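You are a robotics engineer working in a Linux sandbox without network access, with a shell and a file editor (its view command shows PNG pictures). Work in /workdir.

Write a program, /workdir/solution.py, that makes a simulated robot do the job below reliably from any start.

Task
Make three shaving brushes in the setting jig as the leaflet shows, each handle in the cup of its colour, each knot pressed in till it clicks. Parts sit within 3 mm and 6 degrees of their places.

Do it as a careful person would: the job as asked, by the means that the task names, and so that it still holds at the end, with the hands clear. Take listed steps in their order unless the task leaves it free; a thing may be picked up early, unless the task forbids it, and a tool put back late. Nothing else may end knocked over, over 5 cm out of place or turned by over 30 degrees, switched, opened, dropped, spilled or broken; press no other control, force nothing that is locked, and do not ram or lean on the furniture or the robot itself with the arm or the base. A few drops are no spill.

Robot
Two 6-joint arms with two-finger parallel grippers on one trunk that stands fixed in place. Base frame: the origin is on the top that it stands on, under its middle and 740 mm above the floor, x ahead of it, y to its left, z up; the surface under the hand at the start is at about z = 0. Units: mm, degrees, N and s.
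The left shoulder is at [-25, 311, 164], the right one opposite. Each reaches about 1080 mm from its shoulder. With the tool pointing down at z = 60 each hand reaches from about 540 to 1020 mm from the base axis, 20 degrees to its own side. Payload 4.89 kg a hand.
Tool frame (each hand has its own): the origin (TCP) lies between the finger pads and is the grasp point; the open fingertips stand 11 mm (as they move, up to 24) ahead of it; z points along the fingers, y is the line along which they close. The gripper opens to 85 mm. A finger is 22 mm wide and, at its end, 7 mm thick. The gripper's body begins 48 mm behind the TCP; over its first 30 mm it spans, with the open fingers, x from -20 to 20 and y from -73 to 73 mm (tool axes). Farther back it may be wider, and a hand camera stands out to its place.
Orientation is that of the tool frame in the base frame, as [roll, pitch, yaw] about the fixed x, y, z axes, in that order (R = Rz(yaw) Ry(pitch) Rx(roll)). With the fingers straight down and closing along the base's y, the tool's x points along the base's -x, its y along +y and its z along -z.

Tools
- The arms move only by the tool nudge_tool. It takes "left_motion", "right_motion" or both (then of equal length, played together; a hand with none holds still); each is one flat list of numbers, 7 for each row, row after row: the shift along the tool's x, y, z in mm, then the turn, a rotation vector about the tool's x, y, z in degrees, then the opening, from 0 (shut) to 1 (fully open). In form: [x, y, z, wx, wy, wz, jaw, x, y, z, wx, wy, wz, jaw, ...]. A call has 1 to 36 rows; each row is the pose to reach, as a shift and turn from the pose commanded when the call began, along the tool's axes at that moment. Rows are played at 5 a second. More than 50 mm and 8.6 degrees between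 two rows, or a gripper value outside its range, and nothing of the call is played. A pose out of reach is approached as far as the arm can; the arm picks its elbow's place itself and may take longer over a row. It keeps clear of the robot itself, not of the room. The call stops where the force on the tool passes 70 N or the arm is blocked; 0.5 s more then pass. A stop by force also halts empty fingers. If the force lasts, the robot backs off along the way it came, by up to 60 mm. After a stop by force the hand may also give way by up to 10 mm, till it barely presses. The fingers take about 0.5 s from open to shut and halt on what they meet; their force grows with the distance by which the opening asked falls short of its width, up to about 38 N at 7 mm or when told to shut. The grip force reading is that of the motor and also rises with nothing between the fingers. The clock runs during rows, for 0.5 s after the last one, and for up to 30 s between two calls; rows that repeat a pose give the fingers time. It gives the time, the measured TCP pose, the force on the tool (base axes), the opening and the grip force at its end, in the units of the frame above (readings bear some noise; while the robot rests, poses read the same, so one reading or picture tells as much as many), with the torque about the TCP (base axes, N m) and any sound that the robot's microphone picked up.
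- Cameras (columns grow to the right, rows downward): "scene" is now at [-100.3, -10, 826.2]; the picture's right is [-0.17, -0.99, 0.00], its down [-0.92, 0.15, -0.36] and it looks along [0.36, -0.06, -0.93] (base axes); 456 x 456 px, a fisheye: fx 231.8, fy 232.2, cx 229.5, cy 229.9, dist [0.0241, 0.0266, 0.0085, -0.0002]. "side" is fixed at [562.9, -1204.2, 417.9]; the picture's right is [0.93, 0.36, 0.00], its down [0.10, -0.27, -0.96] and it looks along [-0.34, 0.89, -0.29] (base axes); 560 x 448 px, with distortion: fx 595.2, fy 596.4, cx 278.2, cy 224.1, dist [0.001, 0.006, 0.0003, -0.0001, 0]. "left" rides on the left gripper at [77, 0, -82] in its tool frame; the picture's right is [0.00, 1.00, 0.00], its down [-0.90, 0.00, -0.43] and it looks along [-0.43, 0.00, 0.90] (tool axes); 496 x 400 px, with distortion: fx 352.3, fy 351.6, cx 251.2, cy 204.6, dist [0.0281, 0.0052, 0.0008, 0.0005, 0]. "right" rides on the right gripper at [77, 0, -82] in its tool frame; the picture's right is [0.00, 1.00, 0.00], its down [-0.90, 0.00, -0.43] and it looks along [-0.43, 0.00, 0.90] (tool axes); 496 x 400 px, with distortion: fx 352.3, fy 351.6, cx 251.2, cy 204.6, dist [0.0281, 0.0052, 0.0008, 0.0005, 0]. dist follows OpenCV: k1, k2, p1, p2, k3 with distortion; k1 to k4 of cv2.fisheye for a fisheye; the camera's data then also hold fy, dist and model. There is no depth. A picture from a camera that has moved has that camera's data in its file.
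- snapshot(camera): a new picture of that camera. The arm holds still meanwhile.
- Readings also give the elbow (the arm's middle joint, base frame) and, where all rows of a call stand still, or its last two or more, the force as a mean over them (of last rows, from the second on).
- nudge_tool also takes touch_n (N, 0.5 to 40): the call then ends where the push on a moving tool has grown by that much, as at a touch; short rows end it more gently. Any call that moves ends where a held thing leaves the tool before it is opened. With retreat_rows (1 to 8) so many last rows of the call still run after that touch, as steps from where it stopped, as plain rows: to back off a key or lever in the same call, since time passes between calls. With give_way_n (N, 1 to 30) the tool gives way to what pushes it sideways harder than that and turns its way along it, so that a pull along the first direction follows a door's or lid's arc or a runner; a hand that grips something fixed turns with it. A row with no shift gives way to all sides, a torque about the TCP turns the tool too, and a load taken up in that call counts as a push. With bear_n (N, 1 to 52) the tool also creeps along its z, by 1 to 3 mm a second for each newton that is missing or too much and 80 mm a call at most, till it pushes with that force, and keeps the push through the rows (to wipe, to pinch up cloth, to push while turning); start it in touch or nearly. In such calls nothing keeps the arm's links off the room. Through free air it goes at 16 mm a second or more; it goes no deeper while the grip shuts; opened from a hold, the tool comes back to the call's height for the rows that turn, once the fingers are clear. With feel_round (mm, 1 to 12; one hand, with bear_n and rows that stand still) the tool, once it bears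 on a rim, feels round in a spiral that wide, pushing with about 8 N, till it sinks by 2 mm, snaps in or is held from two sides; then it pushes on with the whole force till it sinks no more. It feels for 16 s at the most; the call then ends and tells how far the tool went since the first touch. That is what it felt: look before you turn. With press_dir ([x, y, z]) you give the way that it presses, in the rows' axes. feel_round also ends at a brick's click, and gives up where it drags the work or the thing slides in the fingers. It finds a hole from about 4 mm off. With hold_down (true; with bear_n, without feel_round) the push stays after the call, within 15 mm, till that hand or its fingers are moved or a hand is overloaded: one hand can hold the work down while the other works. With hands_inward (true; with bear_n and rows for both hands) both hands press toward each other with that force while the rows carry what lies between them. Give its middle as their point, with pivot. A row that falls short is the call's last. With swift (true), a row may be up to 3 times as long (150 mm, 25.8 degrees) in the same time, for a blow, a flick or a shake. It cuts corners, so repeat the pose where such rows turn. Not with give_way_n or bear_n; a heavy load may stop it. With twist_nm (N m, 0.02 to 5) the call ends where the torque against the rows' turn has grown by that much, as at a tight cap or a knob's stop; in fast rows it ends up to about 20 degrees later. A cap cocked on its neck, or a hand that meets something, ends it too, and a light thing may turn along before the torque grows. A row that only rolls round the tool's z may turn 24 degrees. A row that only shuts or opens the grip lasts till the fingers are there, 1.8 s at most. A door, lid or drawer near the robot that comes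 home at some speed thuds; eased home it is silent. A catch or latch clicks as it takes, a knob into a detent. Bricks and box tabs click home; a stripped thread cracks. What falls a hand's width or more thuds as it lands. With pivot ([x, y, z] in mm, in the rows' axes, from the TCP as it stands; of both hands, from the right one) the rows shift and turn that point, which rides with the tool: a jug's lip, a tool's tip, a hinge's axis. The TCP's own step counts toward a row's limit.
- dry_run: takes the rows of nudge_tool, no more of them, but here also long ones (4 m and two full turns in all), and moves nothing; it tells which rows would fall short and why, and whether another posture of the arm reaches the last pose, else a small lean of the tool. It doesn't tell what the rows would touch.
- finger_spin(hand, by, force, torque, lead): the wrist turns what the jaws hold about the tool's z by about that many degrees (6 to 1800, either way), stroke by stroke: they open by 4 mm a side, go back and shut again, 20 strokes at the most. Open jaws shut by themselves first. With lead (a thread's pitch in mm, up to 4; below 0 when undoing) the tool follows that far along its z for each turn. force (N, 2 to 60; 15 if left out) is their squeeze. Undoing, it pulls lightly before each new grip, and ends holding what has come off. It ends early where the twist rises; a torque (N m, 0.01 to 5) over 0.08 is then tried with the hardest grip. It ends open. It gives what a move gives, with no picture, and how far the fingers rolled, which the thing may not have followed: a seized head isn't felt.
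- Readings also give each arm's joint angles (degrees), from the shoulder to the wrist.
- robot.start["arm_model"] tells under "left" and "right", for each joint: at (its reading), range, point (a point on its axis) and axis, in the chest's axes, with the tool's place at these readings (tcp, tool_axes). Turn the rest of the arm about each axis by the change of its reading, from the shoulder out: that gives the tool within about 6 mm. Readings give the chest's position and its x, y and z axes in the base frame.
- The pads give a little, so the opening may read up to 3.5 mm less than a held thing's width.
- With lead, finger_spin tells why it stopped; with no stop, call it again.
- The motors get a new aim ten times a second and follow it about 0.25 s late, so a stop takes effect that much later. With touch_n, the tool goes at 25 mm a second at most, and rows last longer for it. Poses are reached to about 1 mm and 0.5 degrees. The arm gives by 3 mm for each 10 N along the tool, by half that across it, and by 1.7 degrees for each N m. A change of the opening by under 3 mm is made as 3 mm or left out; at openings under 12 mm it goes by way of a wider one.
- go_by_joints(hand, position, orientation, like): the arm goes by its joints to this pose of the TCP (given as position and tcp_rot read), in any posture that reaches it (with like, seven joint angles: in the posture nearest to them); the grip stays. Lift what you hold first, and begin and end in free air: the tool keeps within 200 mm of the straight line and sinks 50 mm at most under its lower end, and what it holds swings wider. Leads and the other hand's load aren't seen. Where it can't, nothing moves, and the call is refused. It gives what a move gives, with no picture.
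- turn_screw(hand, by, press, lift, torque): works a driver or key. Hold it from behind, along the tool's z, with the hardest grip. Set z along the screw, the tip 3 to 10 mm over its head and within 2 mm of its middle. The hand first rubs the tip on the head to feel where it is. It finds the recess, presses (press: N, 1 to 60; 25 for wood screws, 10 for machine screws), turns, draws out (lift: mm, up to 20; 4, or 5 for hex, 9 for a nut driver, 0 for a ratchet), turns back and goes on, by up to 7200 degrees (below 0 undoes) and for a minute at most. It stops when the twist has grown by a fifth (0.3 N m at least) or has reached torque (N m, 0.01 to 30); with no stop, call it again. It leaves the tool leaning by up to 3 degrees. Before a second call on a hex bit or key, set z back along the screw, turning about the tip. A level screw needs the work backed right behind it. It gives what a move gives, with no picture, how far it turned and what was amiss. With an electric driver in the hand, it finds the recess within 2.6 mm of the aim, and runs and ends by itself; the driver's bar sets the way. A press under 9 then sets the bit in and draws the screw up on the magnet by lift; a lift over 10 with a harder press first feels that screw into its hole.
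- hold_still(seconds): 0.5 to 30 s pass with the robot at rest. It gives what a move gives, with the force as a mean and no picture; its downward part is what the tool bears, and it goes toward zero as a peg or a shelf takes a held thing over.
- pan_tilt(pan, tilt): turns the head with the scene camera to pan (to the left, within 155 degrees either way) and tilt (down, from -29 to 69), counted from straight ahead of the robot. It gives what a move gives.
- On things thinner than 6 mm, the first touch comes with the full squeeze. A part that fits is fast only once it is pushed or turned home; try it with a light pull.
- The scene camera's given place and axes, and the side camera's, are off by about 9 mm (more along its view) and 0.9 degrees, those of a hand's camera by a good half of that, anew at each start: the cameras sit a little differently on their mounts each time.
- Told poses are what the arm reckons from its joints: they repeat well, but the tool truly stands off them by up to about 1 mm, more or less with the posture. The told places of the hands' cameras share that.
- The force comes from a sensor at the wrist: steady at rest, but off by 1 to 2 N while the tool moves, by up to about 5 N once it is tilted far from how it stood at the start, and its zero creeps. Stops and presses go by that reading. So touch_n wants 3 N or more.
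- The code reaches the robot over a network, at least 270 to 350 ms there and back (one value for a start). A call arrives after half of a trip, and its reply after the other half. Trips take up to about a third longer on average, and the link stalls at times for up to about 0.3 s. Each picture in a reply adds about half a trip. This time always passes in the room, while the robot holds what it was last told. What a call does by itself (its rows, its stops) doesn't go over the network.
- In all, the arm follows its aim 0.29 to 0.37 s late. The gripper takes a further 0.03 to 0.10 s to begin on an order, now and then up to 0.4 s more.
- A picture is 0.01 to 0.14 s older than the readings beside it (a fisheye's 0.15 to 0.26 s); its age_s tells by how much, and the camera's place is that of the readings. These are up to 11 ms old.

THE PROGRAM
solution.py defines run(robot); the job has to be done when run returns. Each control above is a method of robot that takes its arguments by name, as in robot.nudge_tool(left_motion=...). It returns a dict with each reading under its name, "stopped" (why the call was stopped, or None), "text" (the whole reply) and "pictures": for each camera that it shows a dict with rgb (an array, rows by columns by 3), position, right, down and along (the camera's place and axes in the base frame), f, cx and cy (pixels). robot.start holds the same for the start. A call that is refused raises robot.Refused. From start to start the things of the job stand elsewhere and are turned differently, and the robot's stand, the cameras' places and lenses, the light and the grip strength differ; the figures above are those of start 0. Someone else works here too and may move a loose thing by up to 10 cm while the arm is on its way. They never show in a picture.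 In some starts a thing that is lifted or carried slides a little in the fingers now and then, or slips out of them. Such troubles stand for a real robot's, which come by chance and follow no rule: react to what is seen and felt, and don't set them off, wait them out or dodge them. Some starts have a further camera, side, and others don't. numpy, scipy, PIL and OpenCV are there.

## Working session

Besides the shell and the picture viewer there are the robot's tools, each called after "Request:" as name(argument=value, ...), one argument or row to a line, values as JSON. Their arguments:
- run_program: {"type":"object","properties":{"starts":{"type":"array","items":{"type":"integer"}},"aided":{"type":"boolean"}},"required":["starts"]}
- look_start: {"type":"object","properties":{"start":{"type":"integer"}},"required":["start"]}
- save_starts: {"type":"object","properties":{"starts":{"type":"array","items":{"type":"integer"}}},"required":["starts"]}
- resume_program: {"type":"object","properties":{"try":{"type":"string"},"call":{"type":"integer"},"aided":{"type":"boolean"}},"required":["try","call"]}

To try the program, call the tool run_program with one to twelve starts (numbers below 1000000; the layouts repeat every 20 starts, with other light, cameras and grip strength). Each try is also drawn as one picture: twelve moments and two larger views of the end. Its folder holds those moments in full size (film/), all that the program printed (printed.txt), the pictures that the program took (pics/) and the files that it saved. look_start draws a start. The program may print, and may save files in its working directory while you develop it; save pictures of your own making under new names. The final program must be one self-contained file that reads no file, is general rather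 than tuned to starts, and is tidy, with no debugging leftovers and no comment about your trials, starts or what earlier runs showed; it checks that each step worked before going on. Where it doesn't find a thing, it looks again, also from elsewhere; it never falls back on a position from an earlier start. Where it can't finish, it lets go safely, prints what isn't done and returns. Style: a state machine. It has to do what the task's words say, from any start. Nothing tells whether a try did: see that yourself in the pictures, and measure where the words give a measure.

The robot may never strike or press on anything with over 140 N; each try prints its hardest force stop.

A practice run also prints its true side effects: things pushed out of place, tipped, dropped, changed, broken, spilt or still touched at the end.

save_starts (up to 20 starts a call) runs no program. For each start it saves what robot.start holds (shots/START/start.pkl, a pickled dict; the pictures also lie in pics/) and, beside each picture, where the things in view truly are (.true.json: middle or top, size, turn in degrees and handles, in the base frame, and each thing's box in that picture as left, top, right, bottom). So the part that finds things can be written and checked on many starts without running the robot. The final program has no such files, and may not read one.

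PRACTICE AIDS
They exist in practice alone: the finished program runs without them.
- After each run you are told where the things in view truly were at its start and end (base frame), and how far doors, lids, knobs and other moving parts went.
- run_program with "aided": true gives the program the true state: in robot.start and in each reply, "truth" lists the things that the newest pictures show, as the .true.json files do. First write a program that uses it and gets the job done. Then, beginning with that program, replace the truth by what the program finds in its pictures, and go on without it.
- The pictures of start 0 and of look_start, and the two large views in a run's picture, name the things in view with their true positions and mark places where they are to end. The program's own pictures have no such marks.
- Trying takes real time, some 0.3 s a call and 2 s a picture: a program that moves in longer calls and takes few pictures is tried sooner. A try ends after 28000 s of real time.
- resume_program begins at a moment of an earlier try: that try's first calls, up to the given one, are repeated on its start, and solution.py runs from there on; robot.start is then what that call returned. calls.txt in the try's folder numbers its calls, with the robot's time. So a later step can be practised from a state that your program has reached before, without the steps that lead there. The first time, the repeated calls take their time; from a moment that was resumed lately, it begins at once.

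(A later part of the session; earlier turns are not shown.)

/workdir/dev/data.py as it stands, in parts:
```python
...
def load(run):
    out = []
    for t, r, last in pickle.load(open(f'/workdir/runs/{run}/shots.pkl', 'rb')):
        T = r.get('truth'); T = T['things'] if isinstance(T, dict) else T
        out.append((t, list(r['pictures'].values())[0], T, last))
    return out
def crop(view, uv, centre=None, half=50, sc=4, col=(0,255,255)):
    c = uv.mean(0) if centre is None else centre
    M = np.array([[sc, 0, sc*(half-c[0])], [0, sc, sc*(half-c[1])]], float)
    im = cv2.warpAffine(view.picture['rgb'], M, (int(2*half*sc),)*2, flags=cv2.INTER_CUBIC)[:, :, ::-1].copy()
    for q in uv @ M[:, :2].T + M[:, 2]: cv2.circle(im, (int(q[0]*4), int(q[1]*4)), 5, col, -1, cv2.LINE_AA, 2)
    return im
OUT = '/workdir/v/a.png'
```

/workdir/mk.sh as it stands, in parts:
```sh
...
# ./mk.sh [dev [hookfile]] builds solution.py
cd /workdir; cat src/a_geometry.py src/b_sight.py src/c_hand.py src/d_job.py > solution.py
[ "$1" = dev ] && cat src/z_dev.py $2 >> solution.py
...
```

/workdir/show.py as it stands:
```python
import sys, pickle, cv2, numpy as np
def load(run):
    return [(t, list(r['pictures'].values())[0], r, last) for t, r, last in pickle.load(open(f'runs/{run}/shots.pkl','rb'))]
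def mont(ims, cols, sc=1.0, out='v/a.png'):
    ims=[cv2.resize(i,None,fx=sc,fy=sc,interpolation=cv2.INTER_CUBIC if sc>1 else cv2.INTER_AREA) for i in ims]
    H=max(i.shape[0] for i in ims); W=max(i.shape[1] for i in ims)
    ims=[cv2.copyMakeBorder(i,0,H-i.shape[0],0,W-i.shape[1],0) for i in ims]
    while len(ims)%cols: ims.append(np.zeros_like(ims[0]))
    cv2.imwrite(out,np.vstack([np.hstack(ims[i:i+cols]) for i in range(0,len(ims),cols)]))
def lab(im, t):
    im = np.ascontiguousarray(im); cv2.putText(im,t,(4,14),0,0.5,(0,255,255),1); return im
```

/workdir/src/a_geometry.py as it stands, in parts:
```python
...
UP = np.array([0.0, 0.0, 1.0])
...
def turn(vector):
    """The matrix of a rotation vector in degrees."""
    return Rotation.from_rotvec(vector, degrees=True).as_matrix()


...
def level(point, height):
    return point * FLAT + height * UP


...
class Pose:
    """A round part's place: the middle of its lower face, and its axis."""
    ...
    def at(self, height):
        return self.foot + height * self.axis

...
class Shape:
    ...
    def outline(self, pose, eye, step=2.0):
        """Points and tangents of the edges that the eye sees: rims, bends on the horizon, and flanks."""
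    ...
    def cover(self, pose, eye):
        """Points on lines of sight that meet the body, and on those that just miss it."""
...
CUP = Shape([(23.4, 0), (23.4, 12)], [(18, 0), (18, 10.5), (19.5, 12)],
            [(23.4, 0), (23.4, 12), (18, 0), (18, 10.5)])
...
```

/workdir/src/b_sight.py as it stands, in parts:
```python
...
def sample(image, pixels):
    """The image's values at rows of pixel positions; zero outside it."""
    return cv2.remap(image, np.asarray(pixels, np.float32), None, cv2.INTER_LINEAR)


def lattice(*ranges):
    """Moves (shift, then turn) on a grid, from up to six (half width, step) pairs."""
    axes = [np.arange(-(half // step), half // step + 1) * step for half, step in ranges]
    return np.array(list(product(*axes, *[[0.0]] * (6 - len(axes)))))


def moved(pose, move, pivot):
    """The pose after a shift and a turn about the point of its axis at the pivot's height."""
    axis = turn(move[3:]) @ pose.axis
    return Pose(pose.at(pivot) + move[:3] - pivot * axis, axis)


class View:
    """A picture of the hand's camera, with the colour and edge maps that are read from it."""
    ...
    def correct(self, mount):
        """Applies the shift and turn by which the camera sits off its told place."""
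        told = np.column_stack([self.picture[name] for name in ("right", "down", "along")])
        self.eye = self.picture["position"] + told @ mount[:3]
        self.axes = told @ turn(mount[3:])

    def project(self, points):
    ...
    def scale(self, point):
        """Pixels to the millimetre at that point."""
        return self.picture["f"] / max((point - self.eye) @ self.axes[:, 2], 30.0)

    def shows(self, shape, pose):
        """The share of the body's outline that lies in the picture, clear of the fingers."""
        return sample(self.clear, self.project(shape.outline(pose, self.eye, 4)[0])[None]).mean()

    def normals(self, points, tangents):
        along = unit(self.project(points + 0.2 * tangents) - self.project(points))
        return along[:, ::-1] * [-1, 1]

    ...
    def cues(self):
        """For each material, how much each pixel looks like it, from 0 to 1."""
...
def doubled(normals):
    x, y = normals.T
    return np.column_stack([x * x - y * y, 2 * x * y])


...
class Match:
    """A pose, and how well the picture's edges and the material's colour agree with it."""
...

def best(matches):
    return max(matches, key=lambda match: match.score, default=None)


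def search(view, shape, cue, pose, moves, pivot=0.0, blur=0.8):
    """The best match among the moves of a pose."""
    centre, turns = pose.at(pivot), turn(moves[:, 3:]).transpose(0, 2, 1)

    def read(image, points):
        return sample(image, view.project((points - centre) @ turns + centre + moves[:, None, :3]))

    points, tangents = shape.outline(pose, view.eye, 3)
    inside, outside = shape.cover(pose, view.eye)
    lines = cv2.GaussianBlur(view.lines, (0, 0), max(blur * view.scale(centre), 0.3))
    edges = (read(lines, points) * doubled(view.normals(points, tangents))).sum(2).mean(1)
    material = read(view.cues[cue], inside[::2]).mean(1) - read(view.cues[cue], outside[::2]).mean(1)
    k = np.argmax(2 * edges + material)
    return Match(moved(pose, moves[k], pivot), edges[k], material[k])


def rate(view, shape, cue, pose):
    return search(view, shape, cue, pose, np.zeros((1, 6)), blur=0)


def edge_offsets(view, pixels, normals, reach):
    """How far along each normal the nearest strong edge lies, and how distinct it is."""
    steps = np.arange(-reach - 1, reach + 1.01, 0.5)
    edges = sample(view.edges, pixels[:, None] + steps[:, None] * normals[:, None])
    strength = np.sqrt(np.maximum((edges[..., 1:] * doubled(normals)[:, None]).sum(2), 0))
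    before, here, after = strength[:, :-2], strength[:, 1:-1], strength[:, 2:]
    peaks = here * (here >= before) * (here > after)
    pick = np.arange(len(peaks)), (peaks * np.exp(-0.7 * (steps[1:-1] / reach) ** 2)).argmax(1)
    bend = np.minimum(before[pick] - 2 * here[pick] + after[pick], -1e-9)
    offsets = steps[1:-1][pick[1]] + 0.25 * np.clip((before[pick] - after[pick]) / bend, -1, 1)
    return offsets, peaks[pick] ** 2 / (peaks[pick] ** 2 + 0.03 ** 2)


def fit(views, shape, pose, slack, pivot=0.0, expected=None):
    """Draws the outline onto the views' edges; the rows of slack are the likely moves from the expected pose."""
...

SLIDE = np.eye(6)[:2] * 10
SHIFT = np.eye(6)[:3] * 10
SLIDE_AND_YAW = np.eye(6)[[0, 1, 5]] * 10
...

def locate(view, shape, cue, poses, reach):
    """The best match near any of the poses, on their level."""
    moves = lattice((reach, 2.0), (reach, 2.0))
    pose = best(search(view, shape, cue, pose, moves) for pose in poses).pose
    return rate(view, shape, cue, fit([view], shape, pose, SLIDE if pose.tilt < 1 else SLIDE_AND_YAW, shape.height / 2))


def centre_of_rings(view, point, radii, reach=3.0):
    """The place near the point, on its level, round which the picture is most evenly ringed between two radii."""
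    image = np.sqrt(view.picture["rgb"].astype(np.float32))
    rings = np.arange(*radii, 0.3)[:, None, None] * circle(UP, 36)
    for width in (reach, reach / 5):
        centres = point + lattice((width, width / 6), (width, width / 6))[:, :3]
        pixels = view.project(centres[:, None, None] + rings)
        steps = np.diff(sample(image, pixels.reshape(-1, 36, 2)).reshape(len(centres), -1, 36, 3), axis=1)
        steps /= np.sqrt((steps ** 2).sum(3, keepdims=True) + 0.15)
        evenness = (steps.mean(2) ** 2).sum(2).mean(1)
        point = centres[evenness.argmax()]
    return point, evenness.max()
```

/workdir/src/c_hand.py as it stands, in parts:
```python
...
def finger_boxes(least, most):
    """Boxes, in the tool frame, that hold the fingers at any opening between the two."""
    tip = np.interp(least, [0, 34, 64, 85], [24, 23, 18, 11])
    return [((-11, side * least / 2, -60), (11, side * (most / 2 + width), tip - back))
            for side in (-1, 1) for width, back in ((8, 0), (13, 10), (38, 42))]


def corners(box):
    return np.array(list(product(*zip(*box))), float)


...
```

```bash
cd /workdir; cat dev/mod.py dev/data.py dev/cal0.py; head -80 runs/009_start14/log.txt
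```

```text
import sys, pickle
for f in ('a_geometry','b_sight'): exec(open(f'/workdir/src/{f}.py').read())
from data import *
res = pickle.load(open('/workdir/dev/cal.pkl','rb'))
def offset(run): return (res[run][1]-[[310,-300,21],[310,-380,21],[310,-460,21.]]).mean(0)*[1,1,0]
def tool(l): return np.array(l['right_position']), Rotation.from_euler('xyz',l['right_tcp_rot'],degrees=True).as_matrix()
def finger_boxes(gap):
    h=gap/2; tip=np.interp(gap,[0,34,64,85],[24,23,18,11])
    out=[]
    for s in(1,-1):
        out+=[np.array(list(product((-11,11),(s*h,s*(h+w)),(-60,tip-d))),float) for w,d in ((8,1),(13,10),(38,42))]
    return out
def mkview(run,p,l,mask=True):
    P,R=tool(l); return View(p,res[run][0],[P+b@R.T for b in finger_boxes(l['right_finger_gap'])] if mask else [])
import sys, glob, pickle, numpy as np, cv2
sys.path.insert(0, '/workdir')
from show import mont, lab
RUNS = [r.split('/')[-1] for r in sorted(glob.glob('/workdir/runs/005_*') + glob.glob('/workdir/runs/007_*'))]
def load(run):
    out = []
    for t, r, last in pickle.load(open(f'/workdir/runs/{run}/shots.pkl', 'rb')):
        T = r.get('truth'); T = T['things'] if isinstance(T, dict) else T
        out.append((t, list(r['pictures'].values())[0], T, last))
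    return out
def crop(view, uv, centre=None, half=50, sc=4, col=(0,255,255)):
    c = uv.mean(0) if centre is None else centre
    M = np.array([[sc, 0, sc*(half-c[0])], [0, sc, sc*(half-c[1])]], float)
    im = cv2.warpAffine(view.picture['rgb'], M, (int(2*half*sc),)*2, flags=cv2.INTER_CUBIC)[:, :, ::-1].copy()
    for q in uv @ M[:, :2].T + M[:, 2]: cv2.circle(im, (int(q[0]*4), int(q[1]*4)), 5, col, -1, cv2.LINE_AA, 2)
    return im
OUT = '/workdir/v/a.png'
from vis0 import *; from data import *
CUPS = np.array([[310,-300,21],[310,-380,21],[310,-460,21.]])
res = {}
for run in RUNS:
    V = [View(p) for t, p, T, l in load(run) if t == 'cal']
    m = np.zeros(6); C = CUPS.copy()
    for it in range(2):
        obs = []
        for v in V:
            v.set_mount(m)
            for i, c in enumerate(C):
                if it == 0:
                    c, sc = max((scan(v, CUP, v.eye + (c - v.eye)*k, UP, 25) for k in (0.95, 1, 1.05)), key=lambda r: r[1])
                f, q = fit(v, CUP, c, dof=np.eye(3), reaches=(3,2,2)); obs.append((v, i, v.project(f + [0,0,10]), q, np.linalg.norm(f-v.eye)/np.linalg.norm(c-v.eye)))
        def r(x):
            for v in V: v.set_mount(x[:6])
            return np.r_[np.concatenate([v.project(np.r_[x[6+2*i:8+2*i], x[12]+10]) - uv for v, i, uv, q, _ in obs]), x[:3]/20, x[3:6]/2]
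        s = least_squares(r, np.r_[m, C[:, :2].ravel(), C[0, 2]], loss='soft_l1')
        m = s.x[:6]; C = np.c_[s.x[6:12].reshape(3, 2), [s.x[12]]*3]
    res[run] = (m, C)
    print(run, np.round(m, 1), np.round((C-CUPS)[:, :2].ravel(), 1), round(C[0, 2], 2), 'rms', np.round(np.sqrt((s.fun[:-6]**2).mean()), 2), 'q', np.round(min(o[3] for o in obs), 2), np.round(np.mean([o[4] for o in obs]), 3))
pickle.dump(res, open('cal.pkl', 'wb'))
make_room ('black', 'black handle')
  t=1.3 n=2 p=[310.5, -783.4, 330.2] r=[-180.0, 0.0, -180.0] F=[-0.2, 0.3, 0.0] gap=85.3  
  t=3.8 n=7 p=[420.1, 200.1, 330.2] r=[-179.9, 0.1, -179.9] F=[-0.5, 0.1, 0.3] gap=85.3  
  t=5.1 n=2 p=[310.7, -783.3, 330.1] r=[-180.0, 0.0, -180.0] F=[-0.1, 0.2, -0.3] gap=85.3  
find_jig ('black', 'black handle')
  t=8.2 n=10 p=[354.1, -419.8, 254.7] r=[179.9, -20.0, -180.0] F=[0.4, 0.2, 0.6] gap=85.3  
  SNAP 0
calibrate ('black', 'black handle')
  t=11.6 n=4 p=[336.4, -375.0, 168.7] r=[-179.9, -24.8, 179.9] F=[0.4, 0.2, 0.6] gap=85.3  
  SNAP 1
  t=15.3 n=11 p=[291.1, -403.3, 168.5] r=[179.8, 0.0, -115.1] F=[0.0, 0.7, 0.2] gap=85.3  
  SNAP 2
  t=19.1 n=11 p=[298.6, -425.5, 163.7] r=[159.7, -9.6, -176.5] F=[-0.1, 0.8, 0.4] gap=85.3  
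  SNAP 3
  t=21.6 n=5 p=[290.8, -375.3, 133.4] r=[-180.0, 0.3, 179.9] F=[0.1, 0.0, -0.1] gap=85.3  
  SNAP 4
  t=24.1 n=5 p=[297.8, -324.9, 162.7] r=[-159.7, -9.3, 176.6] F=[-0.1, 0.1, 0.2] gap=85.3  
  SNAP 5
  t=27.9 n=11 p=[290.7, -347.2, 169.1] r=[-179.9, -0.1, 114.9] F=[0.1, 0.6, 0.2] gap=85.3  
  SNAP 6
= mount [ 1.3  0.3 -4.4 -0.8 -0.3 -0.2] cups [[309.2, -296.9, 20.4], [309.5, -378.3, 20.4], [309.1, -459.7, 20.4]]
survey ('black', 'black handle')
  t=32.7 n=2 p=[290.9, -347.3, 198.6] r=[-179.9, -0.1, 115.0] F=[-0.4, 0.6, -0.5] gap=85.3  
  t=34.2 n=2 p=[291.0, -347.3, 198.6] r=[-179.9, -0.1, 115.0] F=[-0.4, 0.6, -0.3] gap=85.3  
  t=37.4 n=11 p=[355.1, -420.2, 253.2] r=[-180.0, -19.8, -179.9] F=[-0.4, 0.8, 0.0] gap=85.3  
  SNAP 7
  t=43.7 n=7 p=[355.1, -190.0, 253.6] r=[-179.9, -19.8, -180.0] F=[0.2, 0.2, 0.2] gap=85.3  
  SNAP 8
= red handle [247.0, -178.0, 36.0] 0 2.70; green handle [319.0, -178.0, 36.0] 0 2.61; collar [390.0, -103.0, 13.0] 0 2.61; collar [319.0, -103.0, 13.0] 0 2.54; black knot [247.0, -596.0, 41.0] 0 2.49; collar [248.0, -102.0, 13.0] 0 2.44; brown knot [389.0, -596.0, 41.0] 0 2.36; black handle [390.0, -179.0, 36.0] 0 2.28; white knot [318.0, -596.0, 41.0] 0 2.00; white knot [309.0, -284.0, 41.0] 0 1.62
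choose ('black', 'black handle')
approach ('black', 'black handle')
  t=49.3 n=2 p=[355.1, -190.1, 253.6] r=[-180.0, -19.8, -180.0] F=[0.2, 0.0, 0.2] gap=64.1  
  t=51.0 n=3 p=[357.1, -134.4, 253.1] r=[180.0, -0.3, -179.9] F=[-0.2, 0.0, 0.3] gap=64.1  
  t=53.2 n=6 p=[357.5, -134.6, 149.3] r=[179.9, -0.2, -179.9] F=[-0.4, 0.4, 0.7] gap=64.1  
  SNAP 9
  t=55.2 n=2 p=[389.6, -178.9, 149.1] r=[179.8, -0.3, -179.9] F=[-0.3, 0.6, 0.4] gap=64.1  
  t=56.6 n=2 p=[389.7, -178.7, 124.2] r=[-179.9, 0.2, -179.9] F=[-0.1, 0.6, 0.6] gap=64.1  
  SNAP 10
= [ 389.4 -178.2    8.4] [0. 0. 1.]
grasp ('black', 'black handle')
  dry every row is in reach
  t=59.3 n=2 p=[389.6, -178.6, 124.2] r=[-180.0, 0.2, -179.9] F=[-0.4, 0.6, 0.6] gap=51.9  
  t=60.5 n=1 p=[389.6, -178.6, 124.2] r=[-180.0, 0.2, -179.9] F=[-0.3, 0.5, 0.7] gap=51.9  
  t=62.1 n=3 p=[389.2, -178.6, 96.4] r=[-179.9, 0.0, 179.7] F=[0.0, 0.7, 0.6] gap=51.9  
  t=65.7 n=13 p=[389.6, -178.2, 51.2] r=[-179.9, 0.0, 179.8] F=[-0.4, 0.5, 0.5] gap=51.9  
  SNAP 11
  t=68.2 n=4 p=[389.7, -178.1, 51.7] r=[-179.9, 0.1, 179.8] F=[-0.5, 0.6, 1.1] gap=33.6  
= load [ 0.4  0.1 43.3] [-0.1 -0.1] 
carry ('black', 'black handle')
  t=69.5 n=1 p=[389.8, -178.0, 75.4] r=[-179.9, 0.1, 179.8] F=[-0.4, 0.3, -0.7] gap=33.6  
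  t=71.3 n=4 p=[361.2, -247.9, 75.2] r=[-179.9, 0.1, 179.7] F=[-0.2, 0.8, -0.1] gap=33.6  
  t=72.8 n=2 p=[361.5, -296.8, 75.2] r=[-179.8, -0.1, -179.8] F=[-0.1, 0.6, -0.3] gap=33.6  
  t=74.2 n=2 p=[361.4, -297.1, 88.1] r=[-179.8, -0.1, -179.8] F=[-0.4, 0.4, -0.5] gap=33.6  
aim ('black', 'black handle')
  SNAP 12
= load [ 0.5  1.8 41.5] [-0.6 -1.8] target [ 308.6 -297.5   20.4]
insert ('black', 'black handle')
  t=76.6 n=4 p=[309.1, -298.2, 85.6] r=[-178.5, 0.6, 179.8] F=[-0.1, 0.7, -0.3] gap=33.6  
  t=78.0 n=2 p=[308.2, -297.8, 81.4] r=[-178.5, 0.5, 179.8] F=[-0.1, 0.5, 0.1] gap=33.6  
  t=81.1 n=14 p=[309.1, -298.2, 64.0] r=[-178.5, 0.5, 179.8] F=[0.0, 0.2, 0.9] gap=33.6 ose now lies on the row's line, as far along as the tool got 
= depth 2.0
release ('black', 'black handle')
  t=83.0 n=3 p=[309.1, -298.2, 63.9] r=[-178.5, 0.6, 179.8] F=[-0.6, 0.3, 0.4] gap=51.9  
  t=85.0 n=5 p=[308.1, -296.1, 128.8] r=[-178.5, 0.6, 179.8] F=[0.1, 0.3, -0.3] gap=51.9  
check ('black', 'black handle')
  SNAP 13
choose ('red', 'red handle')
approach ('red', 'red handle')
  t=87.3 n=2 p=[308.1, -296.1, 128.6] r=[-178.5, 0.6, 179.8] F=[-0.2, 0.3, -0.1] gap=64.1  
  t=88.5 n=1 p=[307.9, -296.2, 150.7] r=[-178.5, 0.6, 179.8] F=[-0.1, 0.5, -0.2] gap=64.1  
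  t=90.0 n=2 p=[290.1, -212.2, 149.9] r=[-179.6, -0.1, -179.7] F=[-0.4, 0.2, 0.2] gap=64.1  
  t=91.5 n=2 p=[290.5, -211.8, 149.9] r=[-179.9, -0.1, -179.7] F=[-0.2, 0.3, 0.3] gap=64.1  
  SNAP 14
  t=93.5 n=2 p=[247.4, -178.4, 149.8] r=[179.9, 0.2, 179.8] F=[-0.2, 0.4, 0.0] gap=64.1  
  t=95.0 n=2 p=[246.8, -177.7, 125.7] r=[179.8, 0.1, 179.7] F=[-0.2, 0.4, 0.4] gap=64.1  
  SNAP 15
= [ 247.3 -178.1    8.4] [0. 0. 1.]
survey ('red', 'red handle')
  t=97.2 n=3 p=[247.5, -177.9, 198.1] r=[179.8, 0.1, 179.7] F=[-0.3, 0.5, -0.1] gap=64.1  
  t=98.8 n=2 p=[247.6, -177.6, 199.1] r=[179.8, 0.1, 179.8] F=[-0.4, 0.7, -0.6] gap=85.3  
```

```bash
cd /workdir; python -c "
import pickle,numpy as np
c=pickle.load(open('dev/cal.pkl','rb'))
np.set_printoptions(precision=2,suppress=True,linewidth=200)
for k,v in c.items(): print(k,v)
"; ls runs/009_start14 runs/009_start14/pics | head -30
```

```text
005_start1 (array([-2.34, -0.38,  5.23, -0.03, -0.38, -0.43]), array([[ 310.7 , -298.34,   21.43],
       [ 311.36, -378.67,   21.43],
       [ 312.18, -458.89,   21.43]]))
005_start2 (array([-1.24, -1.32,  6.23,  0.01,  0.21, -0.65]), array([[ 309.11, -300.15,   20.77],
       [ 309.47, -380.57,   20.77],
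       [ 310.03, -460.98,   20.77]]))
005_start3 (array([-2.16, -8.5 , 10.01,  0.15,  0.85, -0.24]), array([[ 310.33, -298.89,   20.2 ],
       [ 310.56, -379.41,   20.2 ],
       [ 310.92, -459.87,   20.2 ]]))
005_start4 (array([ 0.75,  0.97, -3.05, -0.11,  0.07, -0.05]), array([[ 311.18, -299.07,   20.65],
       [ 311.22, -379.17,   20.65],
       [ 311.34, -459.27,   20.65]]))
005_start5 (array([-4.01,  3.74, 12.51, -0.52, -0.48,  0.26]), array([[ 309.38, -300.13,   20.32],
       [ 308.94, -380.37,   20.32],
       [ 308.63, -460.57,   20.32]]))
005_start6 (array([ 7.75,  6.02, -4.74,  0.35,  0.11, -0.27]), array([[ 311.01, -299.35,   20.86],
       [ 311.42, -379.49,   20.86],
       [ 312.01, -459.57,   20.86]]))
005_start7 (array([-0.63,  0.24, -1.71,  0.15,  0.5 , -0.07]), array([[ 311.27, -299.96,   20.69],
       [ 311.31, -380.22,   20.69],
       [ 311.47, -460.36,   20.69]]))
005_start8 (array([-0.49,  2.15, -7.34,  0.31, -0.14,  0.38]), array([[ 308.85, -299.88,   20.85],
       [ 309.05, -380.08,   20.85],
       [ 309.44, -460.23,   20.85]]))
007_start10 (array([  1.21,   0.12, -10.55,  -0.45,  -0.31,  -0.06]), array([[ 309.73, -299.07,   20.95],
       [ 310.25, -379.04,   20.95],
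       [ 311.02, -458.87,   20.95]]))
007_start11 (array([ 1.34, -0.56, 11.56, -0.43,  0.19,  0.08]), array([[ 310.39, -300.39,   21.04],
       [ 310.8 , -380.68,   21.04],
       [ 311.42, -460.96,   21.04]]))
007_start12 (array([ 1.99, -3.47,  3.24, -0.18,  0.27, -0.06]), array([[ 310.17, -297.42,   21.04],
       [ 309.9 , -378.21,   21.04],
       [ 309.85, -458.95,   21.04]]))
007_start13 (array([  5.96,  -6.47, -11.73,   0.03,   0.53,   0.24]), array([[ 310.4 , -299.5 ,   20.43],
       [ 310.01, -379.79,   20.43],
       [ 309.8 , -459.88,   20.43]]))
007_start14 (array([-0.02,  0.44, -1.67, -0.78, -0.13, -0.56]), array([[ 309.37, -298.43,   20.82],
       [ 309.4 , -378.71,   20.82],
       [ 309.67, -459.06,   20.82]]))
007_start15 (array([ 0.29,  1.69, -8.84,  0.14, -0.22, -0.19]), array([[ 308.63, -299.31,   20.95],
       [ 309.41, -379.47,   20.95],
       [ 310.45, -459.57,   20.95]]))
007_start16 (array([ 2.38, -1.75, -3.41,  0.27, -0.32,  0.02]), array([[ 311.21, -299.55,   20.78],
       [ 311.02, -379.66,   20.78],
       [ 310.95, -459.64,   20.78]]))
007_start17 (array([ 1.04,  0.22, -6.04, -0.45,  0.01, -0.4 ]), array([[ 310.23, -299.52,   21.28],
       [ 310.42, -379.54,   21.28],
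       [ 310.86, -459.63,   21.28]]))
007_start18 (array([ 5.78,  1.07,  9.09,  0.08, -0.32,  0.08]), array([[ 309.87, -297.92,   21.21],
       [ 310.24, -378.54,   21.21],
       [ 310.87, -458.98,   21.21]]))
007_start19 (array([-10.07,  -6.81,  -3.07,   0.43,  -0.13,  -0.44]), array([[ 311.32, -299.8 ,   21.14],
       [ 310.98, -379.96,   21.14],
       [ 310.84, -460.1 ,   21.14]]))
007_start20 (array([-5.59, -1.68, -6.05,  0.49,  0.55, -0.2 ]), array([[ 309.23, -300.42,   21.04],
       [ 309.1 , -380.75,   21.04],
       [ 309.17, -460.95,   21.04]]))
007_start9 (array([ 4.07, -2.54,  1.88, -0.27, -0.6 , -0.17]), array([[ 310.72, -299.24,   20.82],
       [ 311.  , -379.67,   20.82],
       [ 311.49, -460.08,   20.82]]))
runs/009_start14:
calls.txt
film
film.png
log.txt
pics
printed.txt
shots.pkl
solution.py

runs/009_start14/pics:
000_left.json
000_left.png
000_right.json
000_right.png
000_scene.json
000_scene.png
000_side.json
000_side.png
006_right.json
006_right.png
009_right.json
009_right.png
011_right.json
011_right.png
014_right.json
014_right.png
016_right.json
016_right.png
019_right.json
```

```bash
cd /workdir/dev; cat > mod.py <<'EOF'
import sys, pickle
for f in ('a_geometry','b_sight','c_hand','d_job'): exec(open(f'/workdir/src/{f}.py').read())
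from data import *
np.set_printoptions(precision=2,suppress=True,linewidth=200)
res = pickle.load(open('/workdir/dev/cal.pkl','rb'))
def offset(run): return (res[run][1]-[[310,-300,21],[310,-380,21],[310,-460,21.]]).mean(0)*[1,1,0]
def tool(l): return np.array(l['right_position']), Rotation.from_euler('xyz',l['right_tcp_rot'],degrees=True).as_matrix()
def fingers(P,R,gap): return [P+corners(b)@R.T for b in finger_boxes(gap,gap)]
def mkview(run,p,l,mask=True):
    P,R=tool(l); return View(p,res[run][0],fingers(P,R,l['right_finger_gap']) if mask else [])
def shots(run): return pickle.load(open(f'/workdir/runs/{run}/shots.pkl','rb'))
def sview(s,mount=None): return View(s['pic'],s['mount'] if mount is None else mount,fingers(s['position'],s['rotation'],s['gap']))
def things(s):
    T=s['truth']; return T['things'] if isinstance(T,dict) else T
EOF
cat > t20.py <<'EOF'
from mod import *
S=shots('009_start14')
m=S[8]['mount']; cups=S[8]['cups']; print(m,cups)
ims=[]
for s in S[1:7]:
    v=sview(s,m)
    for c,f in cups.items():
        p=fit([v],CUP,Pose(f,UP),SHIFT); r=rate(v,CUP,c,p)
        print(c,p.foot-f, v.project(p.at(10))-v.project(f+10*UP), round(r.edges,2), round(v.shows(CUP,p),2))
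        ims.append(crop(v,v.project(CUP.outline(Pose(f,UP),v.eye)[0]),half=50,sc=2.4))
import cv2
rows=[np.hstack(ims[i::3]) for i in range(3)]
cv2.imwrite(OUT,np.vstack(rows))
EOF
python t20.py
```

```text
[ 1.34  0.27 -4.36 -0.77 -0.31 -0.21] {'black': array([ 309.18, -296.86,   20.38]), 'red': array([ 309.49, -378.34,   20.38]), 'green': array([ 309.14, -459.72,   20.38])}
black [ 0.47 -0.49  0.86] [-0.34  0.72] 0.77 1.0
red [-0.3  -0.04  2.87] [-0.14 -0.28] 0.96 1.0
green [-0.21  0.71  2.29] [-0.13 -0.18] 0.9 1.0
black [ 0.29 -0.58  0.39] [-0.58 -0.08] 0.8 1.0
red [-0.83 -0.81  1.69] [ 0.49 -0.34] 0.95 1.0
green [-0.88 -0.27  2.13] [ 0.42 -0.5 ] 0.86 1.0
black [ 0.52 -0.44  0.71] [0.   0.92] 0.82 1.0
red [-0.52 -0.3   1.83] [0.45 0.06] 0.94 1.0
green [-0.7   0.21  2.97] [0.32 0.37] 0.85 1.0
black [ 0.19 -0.75  1.79] [-0.35  1.67] 0.8 1.0
red [-0.88  0.09  2.21] [0.05 0.42] 0.91 1.0
green [-1.13  0.99  2.43] [-0.17  0.22] 0.82 1.0
black [-0.33 -0.16  3.68] [-0.6  1.3] 0.77 1.0
red [-0.72  0.79  2.27] [-0.14  0.03] 0.93 1.0
green [-0.62  1.49  1.85] [0.08 0.01] 0.86 1.0
black [ 0.52 -0.2   2.73] [1.25 1.5 ] 0.77 1.0
red [-0.12  0.59  1.57] [0.22 0.28] 0.94 1.0
green [0.04 0.59 0.4 ] [ 0.28 -0.18] 0.87 1.0
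```

View /workdir/v/a.png

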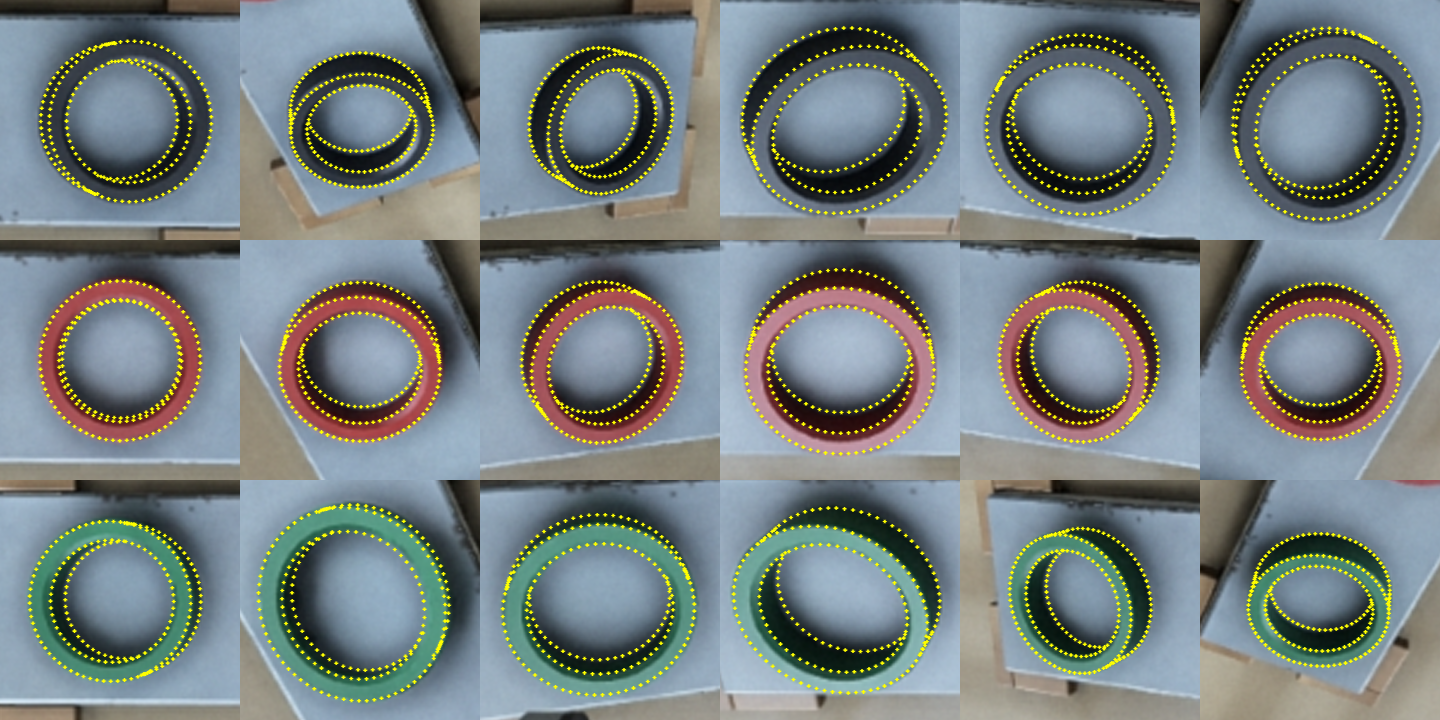

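```bash
cd /workdir/dev; cat > t21.py <<'EOF'
from mod import *
S=shots('009_start14')
for s in S[1:7]:
    R=s['rotation']; print((s['pic']['position']-s['position'])@R, s['pic'].get('age_s'))
def cal(views, feet, names, passes):
    mount=np.zeros(6)
    for reach, depths in passes:
        sightings = []
        for view, (k, cue) in product(views, enumerate(names)):
            moves = lattice((reach, 1.5), (reach, 1.5))
            pose = best(search(view, CUP, cue, Pose(view.eye + (feet[k] - view.eye) * depth, UP), moves) for depth in depths).pose
            match = rate(view, CUP, cue, fit([view], CUP, pose, SHIFT))
            if match.edges > 0.5: sightings.append((view, k, view.project(match.pose.at(10))))
        def misses(x):
            for view in views: view.correct(x[:6])
            pixels = [view.project(np.r_[x[6 + 2 * k:8 + 2 * k], x[12] + 10]) - seen for view, k, seen in sightings]
            return np.r_[np.ravel(pixels), x[:3] / 20, x[3:6] / 2]
        r = least_squares(misses, np.r_[mount, feet[:, :2].ravel(), feet[:, 2].mean()], loss="soft_l1"); x=r.x
        mount, feet = x[:6], np.column_stack([x[6:12].reshape(3, 2), np.full(3, x[12])])
        print(len(sightings), mount, feet.ravel(), r.nfev, r.status, np.sqrt((misses(x)[:-6]**2).mean())); print(misses(x)[:-6].reshape(-1,6))
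views=[sview(s,np.zeros(6)) for s in S[1:7]]
cal(views,np.array([[310,-300,21],[310,-380,21],[310,-460,21.]]),['black','red','green'],[(21,(.92,.96,1,1.04,1.08)),(3,(1,)),(3,(1,))])
EOF
python t21.py
```

```text
[ 77.81   0.59 -81.15] 0.047
[ 76.39   0.94 -81.5 ] 0.05
[ 77.57   0.85 -80.86] 0.047
[ 78.38   0.76 -81.21] 0.04
[ 77.48   0.68 -81.59] 0.034
[ 77.93  -0.52 -81.26] 0.044
18 [-1.51  2.47  3.56 -0.27  0.33  0.09] [ 307.67 -298.65   19.77  309.47 -378.41   19.77  308.9  -456.94   19.77] 16 2 1.0618520933227409
[[ 0.84 -3.31  0.02  0.48  0.2   0.64]
 [ 2.61 -0.14 -0.69 -0.15  0.1   0.44]
 [-0.16 -3.05 -0.79 -0.01  0.02 -0.39]
 [-0.33  1.67  0.4  -1.07 -0.22 -0.62]
 [-1.17  1.75  0.28 -0.01 -0.24  0.57]
 [ 0.8   0.02  0.   -0.32 -0.27  0.52]]
18 [ 0.97  0.08 -6.21 -0.81 -0.24  0.18] [ 309.74 -296.     20.24  309.53 -378.44   20.24  308.63 -460.42   20.24] 7 2 1.4603532399712793
[[ 0.68 -0.66  0.1   0.38  0.09  0.28]
 [ 0.61  0.15 -0.51  0.24 -0.34  0.49]
 [-0.01 -0.97 -0.54 -0.06 -0.39 -0.33]
 [ 0.53 -1.98 -0.06 -0.42  0.25 -0.23]
 [-2.98  5.27  0.29 -0.09 -0.11 -0.03]
 [ 4.24  3.68 -0.21 -0.35 -0.35  0.13]]
18 [-0.78  3.06  3.97 -0.17  0.18 -0.05] [ 307.77 -299.15   20.15  309.54 -378.26   20.15  309.11 -456.61   20.15] 8 2 0.9466478966162513
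[[ 0.42 -3.19  0.05  0.29  0.22  0.39]
 [ 2.06 -0.18 -0.9   0.01 -0.18  0.44]
 [-0.26 -2.69 -0.57 -0.04  0.15 -0.57]
 [-0.36  1.62  0.27 -1.1  -0.22 -0.69]
 [ 0.09  1.49  0.04  0.01 -0.33  0.58]
 [ 0.54  0.57  0.07 -0.43 -0.18  0.51]]
```

```bash
cd /workdir/dev; cat > t22.py <<'EOF'
from mod import *
S=shots('009_start14')
m,C=res['007_start14']
ims=[]
for s in S[1:7]:
    v=sview(s,m)
    for c,f in zip(['black'],C):
        mt=search(v,CUP,c,Pose(f,UP),lattice((6,1.5),(6,1.5)))
        p=fit([v],CUP,mt.pose,SHIFT); r=rate(v,CUP,c,p)
        p0=fit([v],CUP,Pose(f,UP),SHIFT); r0=rate(v,CUP,c,p0)
        print(c,mt.pose.foot-f,round(mt.edges,2),round(mt.material,2),p.foot-f, v.project(p.at(10))-v.project(f+10*UP), round(r.edges,2),'|',p0.foot-f, v.project(p0.at(10))-v.project(f+10*UP), round(r0.edges,2))
        ims.append(crop(v,v.project(CUP.outline(p,v.eye)[0]),half=50,sc=2.4))
        ims.append(crop(v,v.project(CUP.outline(p0,v.eye)[0]),half=50,sc=2.4))
rows=[np.hstack(ims[i::2]) for i in range(2)]
cv2.imwrite(OUT,np.vstack(rows))
EOF
python t22.py
```

```text
black [0. 0. 0.] 0.7 0.62 [ 0.07  0.49 -1.82] [-0.1  0. ] 0.77 | [ 0.07  0.49 -1.82] [-0.1  0. ] 0.77
black [0. 0. 0.] 0.76 0.66 [ 0.62  1.91 -2.21] [-0.04  0.2 ] 0.8 | [ 0.62  1.91 -2.21] [-0.04  0.2 ] 0.8
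black [0. 0. 0.] 0.76 0.68 [ 0.64  1.29 -1.82] [-0.01  0.06] 0.82 | [ 0.64  1.29 -1.82] [-0.01  0.06] 0.82
black [0. 0. 0.] 0.68 0.47 [ 0.79  0.18 -0.89] [-0.41  0.48] 0.8 | [ 0.79  0.18 -0.89] [-0.41  0.48] 0.8
black [-4.5  1.5  0. ] 0.66 0.66 [-4.77  2.27  1.65] [ 4.4  -5.97] 0.68 | [-0.07  0.06  1.24] [-0.01  0.52] 0.78
black [-4.5  1.5  0. ] 0.63 0.62 [-4.76  1.46  0.4 ] [-5.49 -5.5 ] 0.65 | [-0.17  0.    0.12] [-0.21 -0.08] 0.77
```

```bash
cd /workdir; python - <<'EOF'
import re
p='src/b_sight.py'; s=open(p).read()
old=s[s.index('def best(matches)'):s.index('def edge_offsets')]
new='''def best(matches):
    return max(matches, key=lambda match: match.score, default=None)


def search(view, shape, cue, pose, moves, pivot=0.0, blur=0.8, most=3):
    """The best few matches among the moves of a pose, no two of them close together."""
    centre, turns = pose.at(pivot), turn(moves[:, 3:]).transpose(0, 2, 1)

    def read(image, points):
        return sample(image, view.project((points - centre) @ turns + centre + moves[:, None, :3]))

    points, tangents = shape.outline(pose, view.eye, 3)
    inside, outside = shape.cover(pose, view.eye)
    lines = cv2.GaussianBlur(view.lines, (0, 0), max(blur * view.scale(centre), 0.3))
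    edges = (read(lines, points) * doubled(view.normals(points, tangents))).sum(2).mean(1)
    material = read(view.cues[cue], inside[::2]).mean(1) - read(view.cues[cue], outside[::2]).mean(1)
    matches, left = [], np.argsort(-2 * edges - material)
    while len(left) and len(matches) < most:
        k = left[0]
        matches.append(Match(moved(pose, moves[k], pivot), edges[k], material[k]))
        left = left[np.linalg.norm(moves[left] - moves[k], axis=1) > 3]
    return matches


def rate(view, shape, cue, pose):
    return search(view, shape, cue, pose, np.zeros((1, 6)), blur=0)[0]


'''
s=s.replace(old,new)
old=s[s.index('def locate('):s.index('def centre_of_rings')]
new='''def locate(view, shape, cue, poses, reach, slack=None):
    """The best match near any of the poses; without a slack, on their level."""
    moves = lattice((reach, 1.5), (reach, 1.5))
    rough = sorted((match for pose in poses for match in search(view, shape, cue, pose, moves)), key=lambda m: -m.score)
    if slack is None:
        slack = SLIDE if rough[0].pose.tilt < 1 else SLIDE_AND_YAW
    return best(rate(view, shape, cue, fit([view], shape, match.pose, slack, shape.height / 2)) for match in rough[:3])


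'''
s=s.replace(old,new)
s+='''

def adjust(sightings, mount, feet):
    """Solves (view, cup's number, pixel of its mouth) for the camera's mount and the feet of cups on one level."""
    def unpack(x):
        return x[:6], np.column_stack([x[7:].reshape(-1, 2), np.full(len(feet), x[6])])

    def misses(x):
        mount, feet = unpack(x)
        for view in {view for view, _, _ in sightings}:
            view.correct(mount)
        pixels = [view.project(feet[k] + MOUTH * UP) - pixel for view, k, pixel in sightings]
        return np.r_[np.ravel(pixels), mount[:3] / 20, mount[3:] / 2]

    x = np.r_[mount, feet[:, 2].mean(), feet[:, :2].ravel()]
    for loss in ("soft_l1", "cauchy"):
        x = least_squares(misses, x, loss=loss, f_scale=0.7).x
    return *unpack(x), np.percentile(np.abs(misses(x)), 80)
'''
s=s.replace('SLIDE = np.eye(6)[:2] * 10','MOUTH = 10.0\nSLIDE = np.eye(6)[:2] * 10')
open(p,'w').write(s)
EOF
cd dev; cat > t21.py <<'EOF'
from mod import *
import time
def cal(views, feet, names):
    mount=np.zeros(6)
    for reach, depths in ((21,(.92,.96,1,1.04,1.08)),(0,(1,)),(0,(1,))):
        sightings = []
        for view, (k, cue) in product(views, enumerate(names)):
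            match=locate(view,CUP,cue,[Pose(view.eye + (feet[k] - view.eye) * depth, UP) for depth in depths],reach,SHIFT)
            if match.edges > 0.5: sightings.append((view, k, view.project(match.pose.at(MOUTH))))
        mount,feet,e=adjust(sightings,mount,feet)
        print(len(sightings), mount, feet.ravel(), round(e,2))
C=np.array([[310,-300,21],[310,-380,21],[310,-460,21.]]); N=['black','red','green']
S=shots('009_start14'); t=time.time()
cal([sview(s,np.zeros(6)) for s in S[1:7]],C,N); print(time.time()-t)
for run in RUNS[::3]:
    V=[View(p,np.zeros(6)) for t,p,T,l in load(run) if t=='cal']
    print(run,res[run][0],res[run][1].ravel()); cal(V,C,N)
EOF
python t21.py
```

```text
18 [ 0.79 -0.69 -3.58 -1.02 -0.27 -0.15] [ 309.94 -297.54   20.71  309.41 -378.63   20.71  309.01 -459.69   20.71] 0.25
18 [ 0.91 -0.6  -2.41 -0.99 -0.3  -0.31] [ 309.73 -298.07   20.74  309.37 -378.61   20.74  309.17 -459.25   20.74] 0.17
18 [ 0.93 -0.58 -2.3  -0.98 -0.31 -0.3 ] [ 309.74 -298.11   20.74  309.37 -378.61   20.74  309.16 -459.22   20.74] 0.17
4.391098737716675
005_start1 [-2.34 -0.38  5.23 -0.03 -0.38 -0.43] [ 310.7  -298.34   21.43  311.36 -378.67   21.43  312.18 -458.89   21.43]
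21 [-2.05 -0.56  4.95 -0.09 -0.41 -0.23] [ 310.91 -297.96   21.34  311.42 -378.49   21.34  311.92 -458.82   21.34] 1.3
21 [-2.22 -0.36  5.47 -0.02 -0.4  -0.46] [ 310.66 -298.39   21.37  311.36 -378.63   21.37  312.19 -458.77   21.37] 0.38
21 [-2.21 -0.37  5.5  -0.02 -0.4  -0.45] [ 310.69 -298.4    21.38  311.36 -378.63   21.38  312.17 -458.76   21.38] 0.38
005_start4 [ 0.75  0.97 -3.05 -0.11  0.07 -0.05] [ 311.18 -299.07   20.65  311.22 -379.17   20.65  311.34 -459.27   20.65]
21 [ 0.67  0.96 -2.71 -0.12  0.09  0.13] [ 311.4  -299.21   20.61  311.25 -379.18   20.61  311.11 -459.16   20.61] 0.16
21 [ 0.75  0.96 -3.01 -0.11  0.07 -0.07] [ 311.13 -299.1    20.65  311.23 -379.17   20.65  311.37 -459.27   20.65] 0.14
21 [ 0.76  0.94 -3.07 -0.11  0.07 -0.08] [ 311.11 -299.08   20.65  311.22 -379.17   20.65  311.38 -459.28   20.65] 0.14
005_start7 [-0.63  0.24 -1.71  0.15  0.5  -0.07] [ 311.27 -299.96   20.69  311.31 -380.22   20.69  311.47 -460.36   20.69]
21 [-0.58  0.19 -2.07  0.14  0.5  -0.03] [ 311.28 -299.67   20.51  311.31 -380.19   20.51  311.43 -460.49   20.51] 0.24
21 [-0.65  0.16 -1.73  0.13  0.5  -0.09] [ 311.21 -299.92   20.64  311.29 -380.22   20.64  311.47 -460.37   20.64] 0.16
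21 [-0.66  0.16 -1.74  0.13  0.5  -0.1 ] [ 311.21 -299.92   20.64  311.29 -380.22   20.64  311.48 -460.38   20.64] 0.16
007_start11 [ 1.34 -0.56 11.56 -0.43  0.19  0.08] [ 310.39 -300.39   21.04  310.8  -380.68   21.04  311.42 -460.96   21.04]
21 [ 1.4  -0.6  11.25 -0.43  0.2   0.24] [ 310.46 -299.91   20.76  310.79 -380.6    20.76  311.16 -461.03   20.76] 0.27
21 [ 1.31 -0.57 11.89 -0.43  0.19  0.07] [ 310.33 -300.51   21.    310.78 -380.68   21.    311.41 -460.83   21.  ] 0.22
21 [ 1.31 -0.58 11.94 -0.43  0.19  0.08] [ 310.35 -300.52   21.01  310.78 -380.68   21.01  311.39 -460.81   21.01] 0.23
007_start14 [-0.02  0.44 -1.67 -0.78 -0.13 -0.56] [ 309.37 -298.43   20.82  309.4  -378.71   20.82  309.67 -459.06   20.82]
21 [-0.1   0.46 -1.92 -0.78 -0.11 -0.48] [ 309.46 -298.22   20.73  309.4  -378.71   20.73  309.56 -459.16   20.73] 0.28
21 [-0.02  0.4  -1.59 -0.79 -0.13 -0.59] [ 309.3  -298.44   20.78  309.39 -378.7    20.78  309.69 -459.02   20.78] 0.24
21 [-0.03  0.41 -1.54 -0.79 -0.13 -0.59] [ 309.3  -298.46   20.78  309.39 -378.7    20.78  309.69 -459.01   20.78] 0.25
007_start17 [ 1.04  0.22 -6.04 -0.45  0.01 -0.4 ] [ 310.23 -299.52   21.28  310.42 -379.54   21.28  310.86 -459.63   21.28]
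21 [ 1.04  0.08 -7.14 -0.46  0.01  0.18] [ 310.91 -298.58   20.78  310.39 -379.46   20.78  310.01 -460.     20.78] 0.35
21 [ 1.03  0.16 -5.82 -0.46  0.   -0.35] [ 310.25 -299.56   21.2   310.38 -379.53   21.2   310.72 -459.55   21.2 ] 0.22
21 [ 1.01  0.15 -5.98 -0.46  0.01 -0.36] [ 310.24 -299.51   21.2   310.38 -379.54   21.2   310.73 -459.62   21.2 ] 0.23
007_start20 [-5.59 -1.68 -6.05  0.49  0.55 -0.2 ] [ 309.23 -300.42   21.04  309.1  -380.75   21.04  309.17 -460.95   21.04]
21 [-5.67 -1.58 -4.76  0.51  0.58 -0.12] [ 309.29 -301.07   21.1   309.13 -380.75   21.1   309.09 -460.49   21.1 ] 0.27
21 [-5.65 -1.72 -5.97  0.48  0.56 -0.19] [ 309.2  -300.47   21.04  309.1  -380.75   21.04  309.15 -460.93   21.04] 0.21
21 [-5.64 -1.73 -5.96  0.48  0.56 -0.19] [ 309.2  -300.47   21.04  309.09 -380.75   21.04  309.14 -460.92   21.04] 0.21
```

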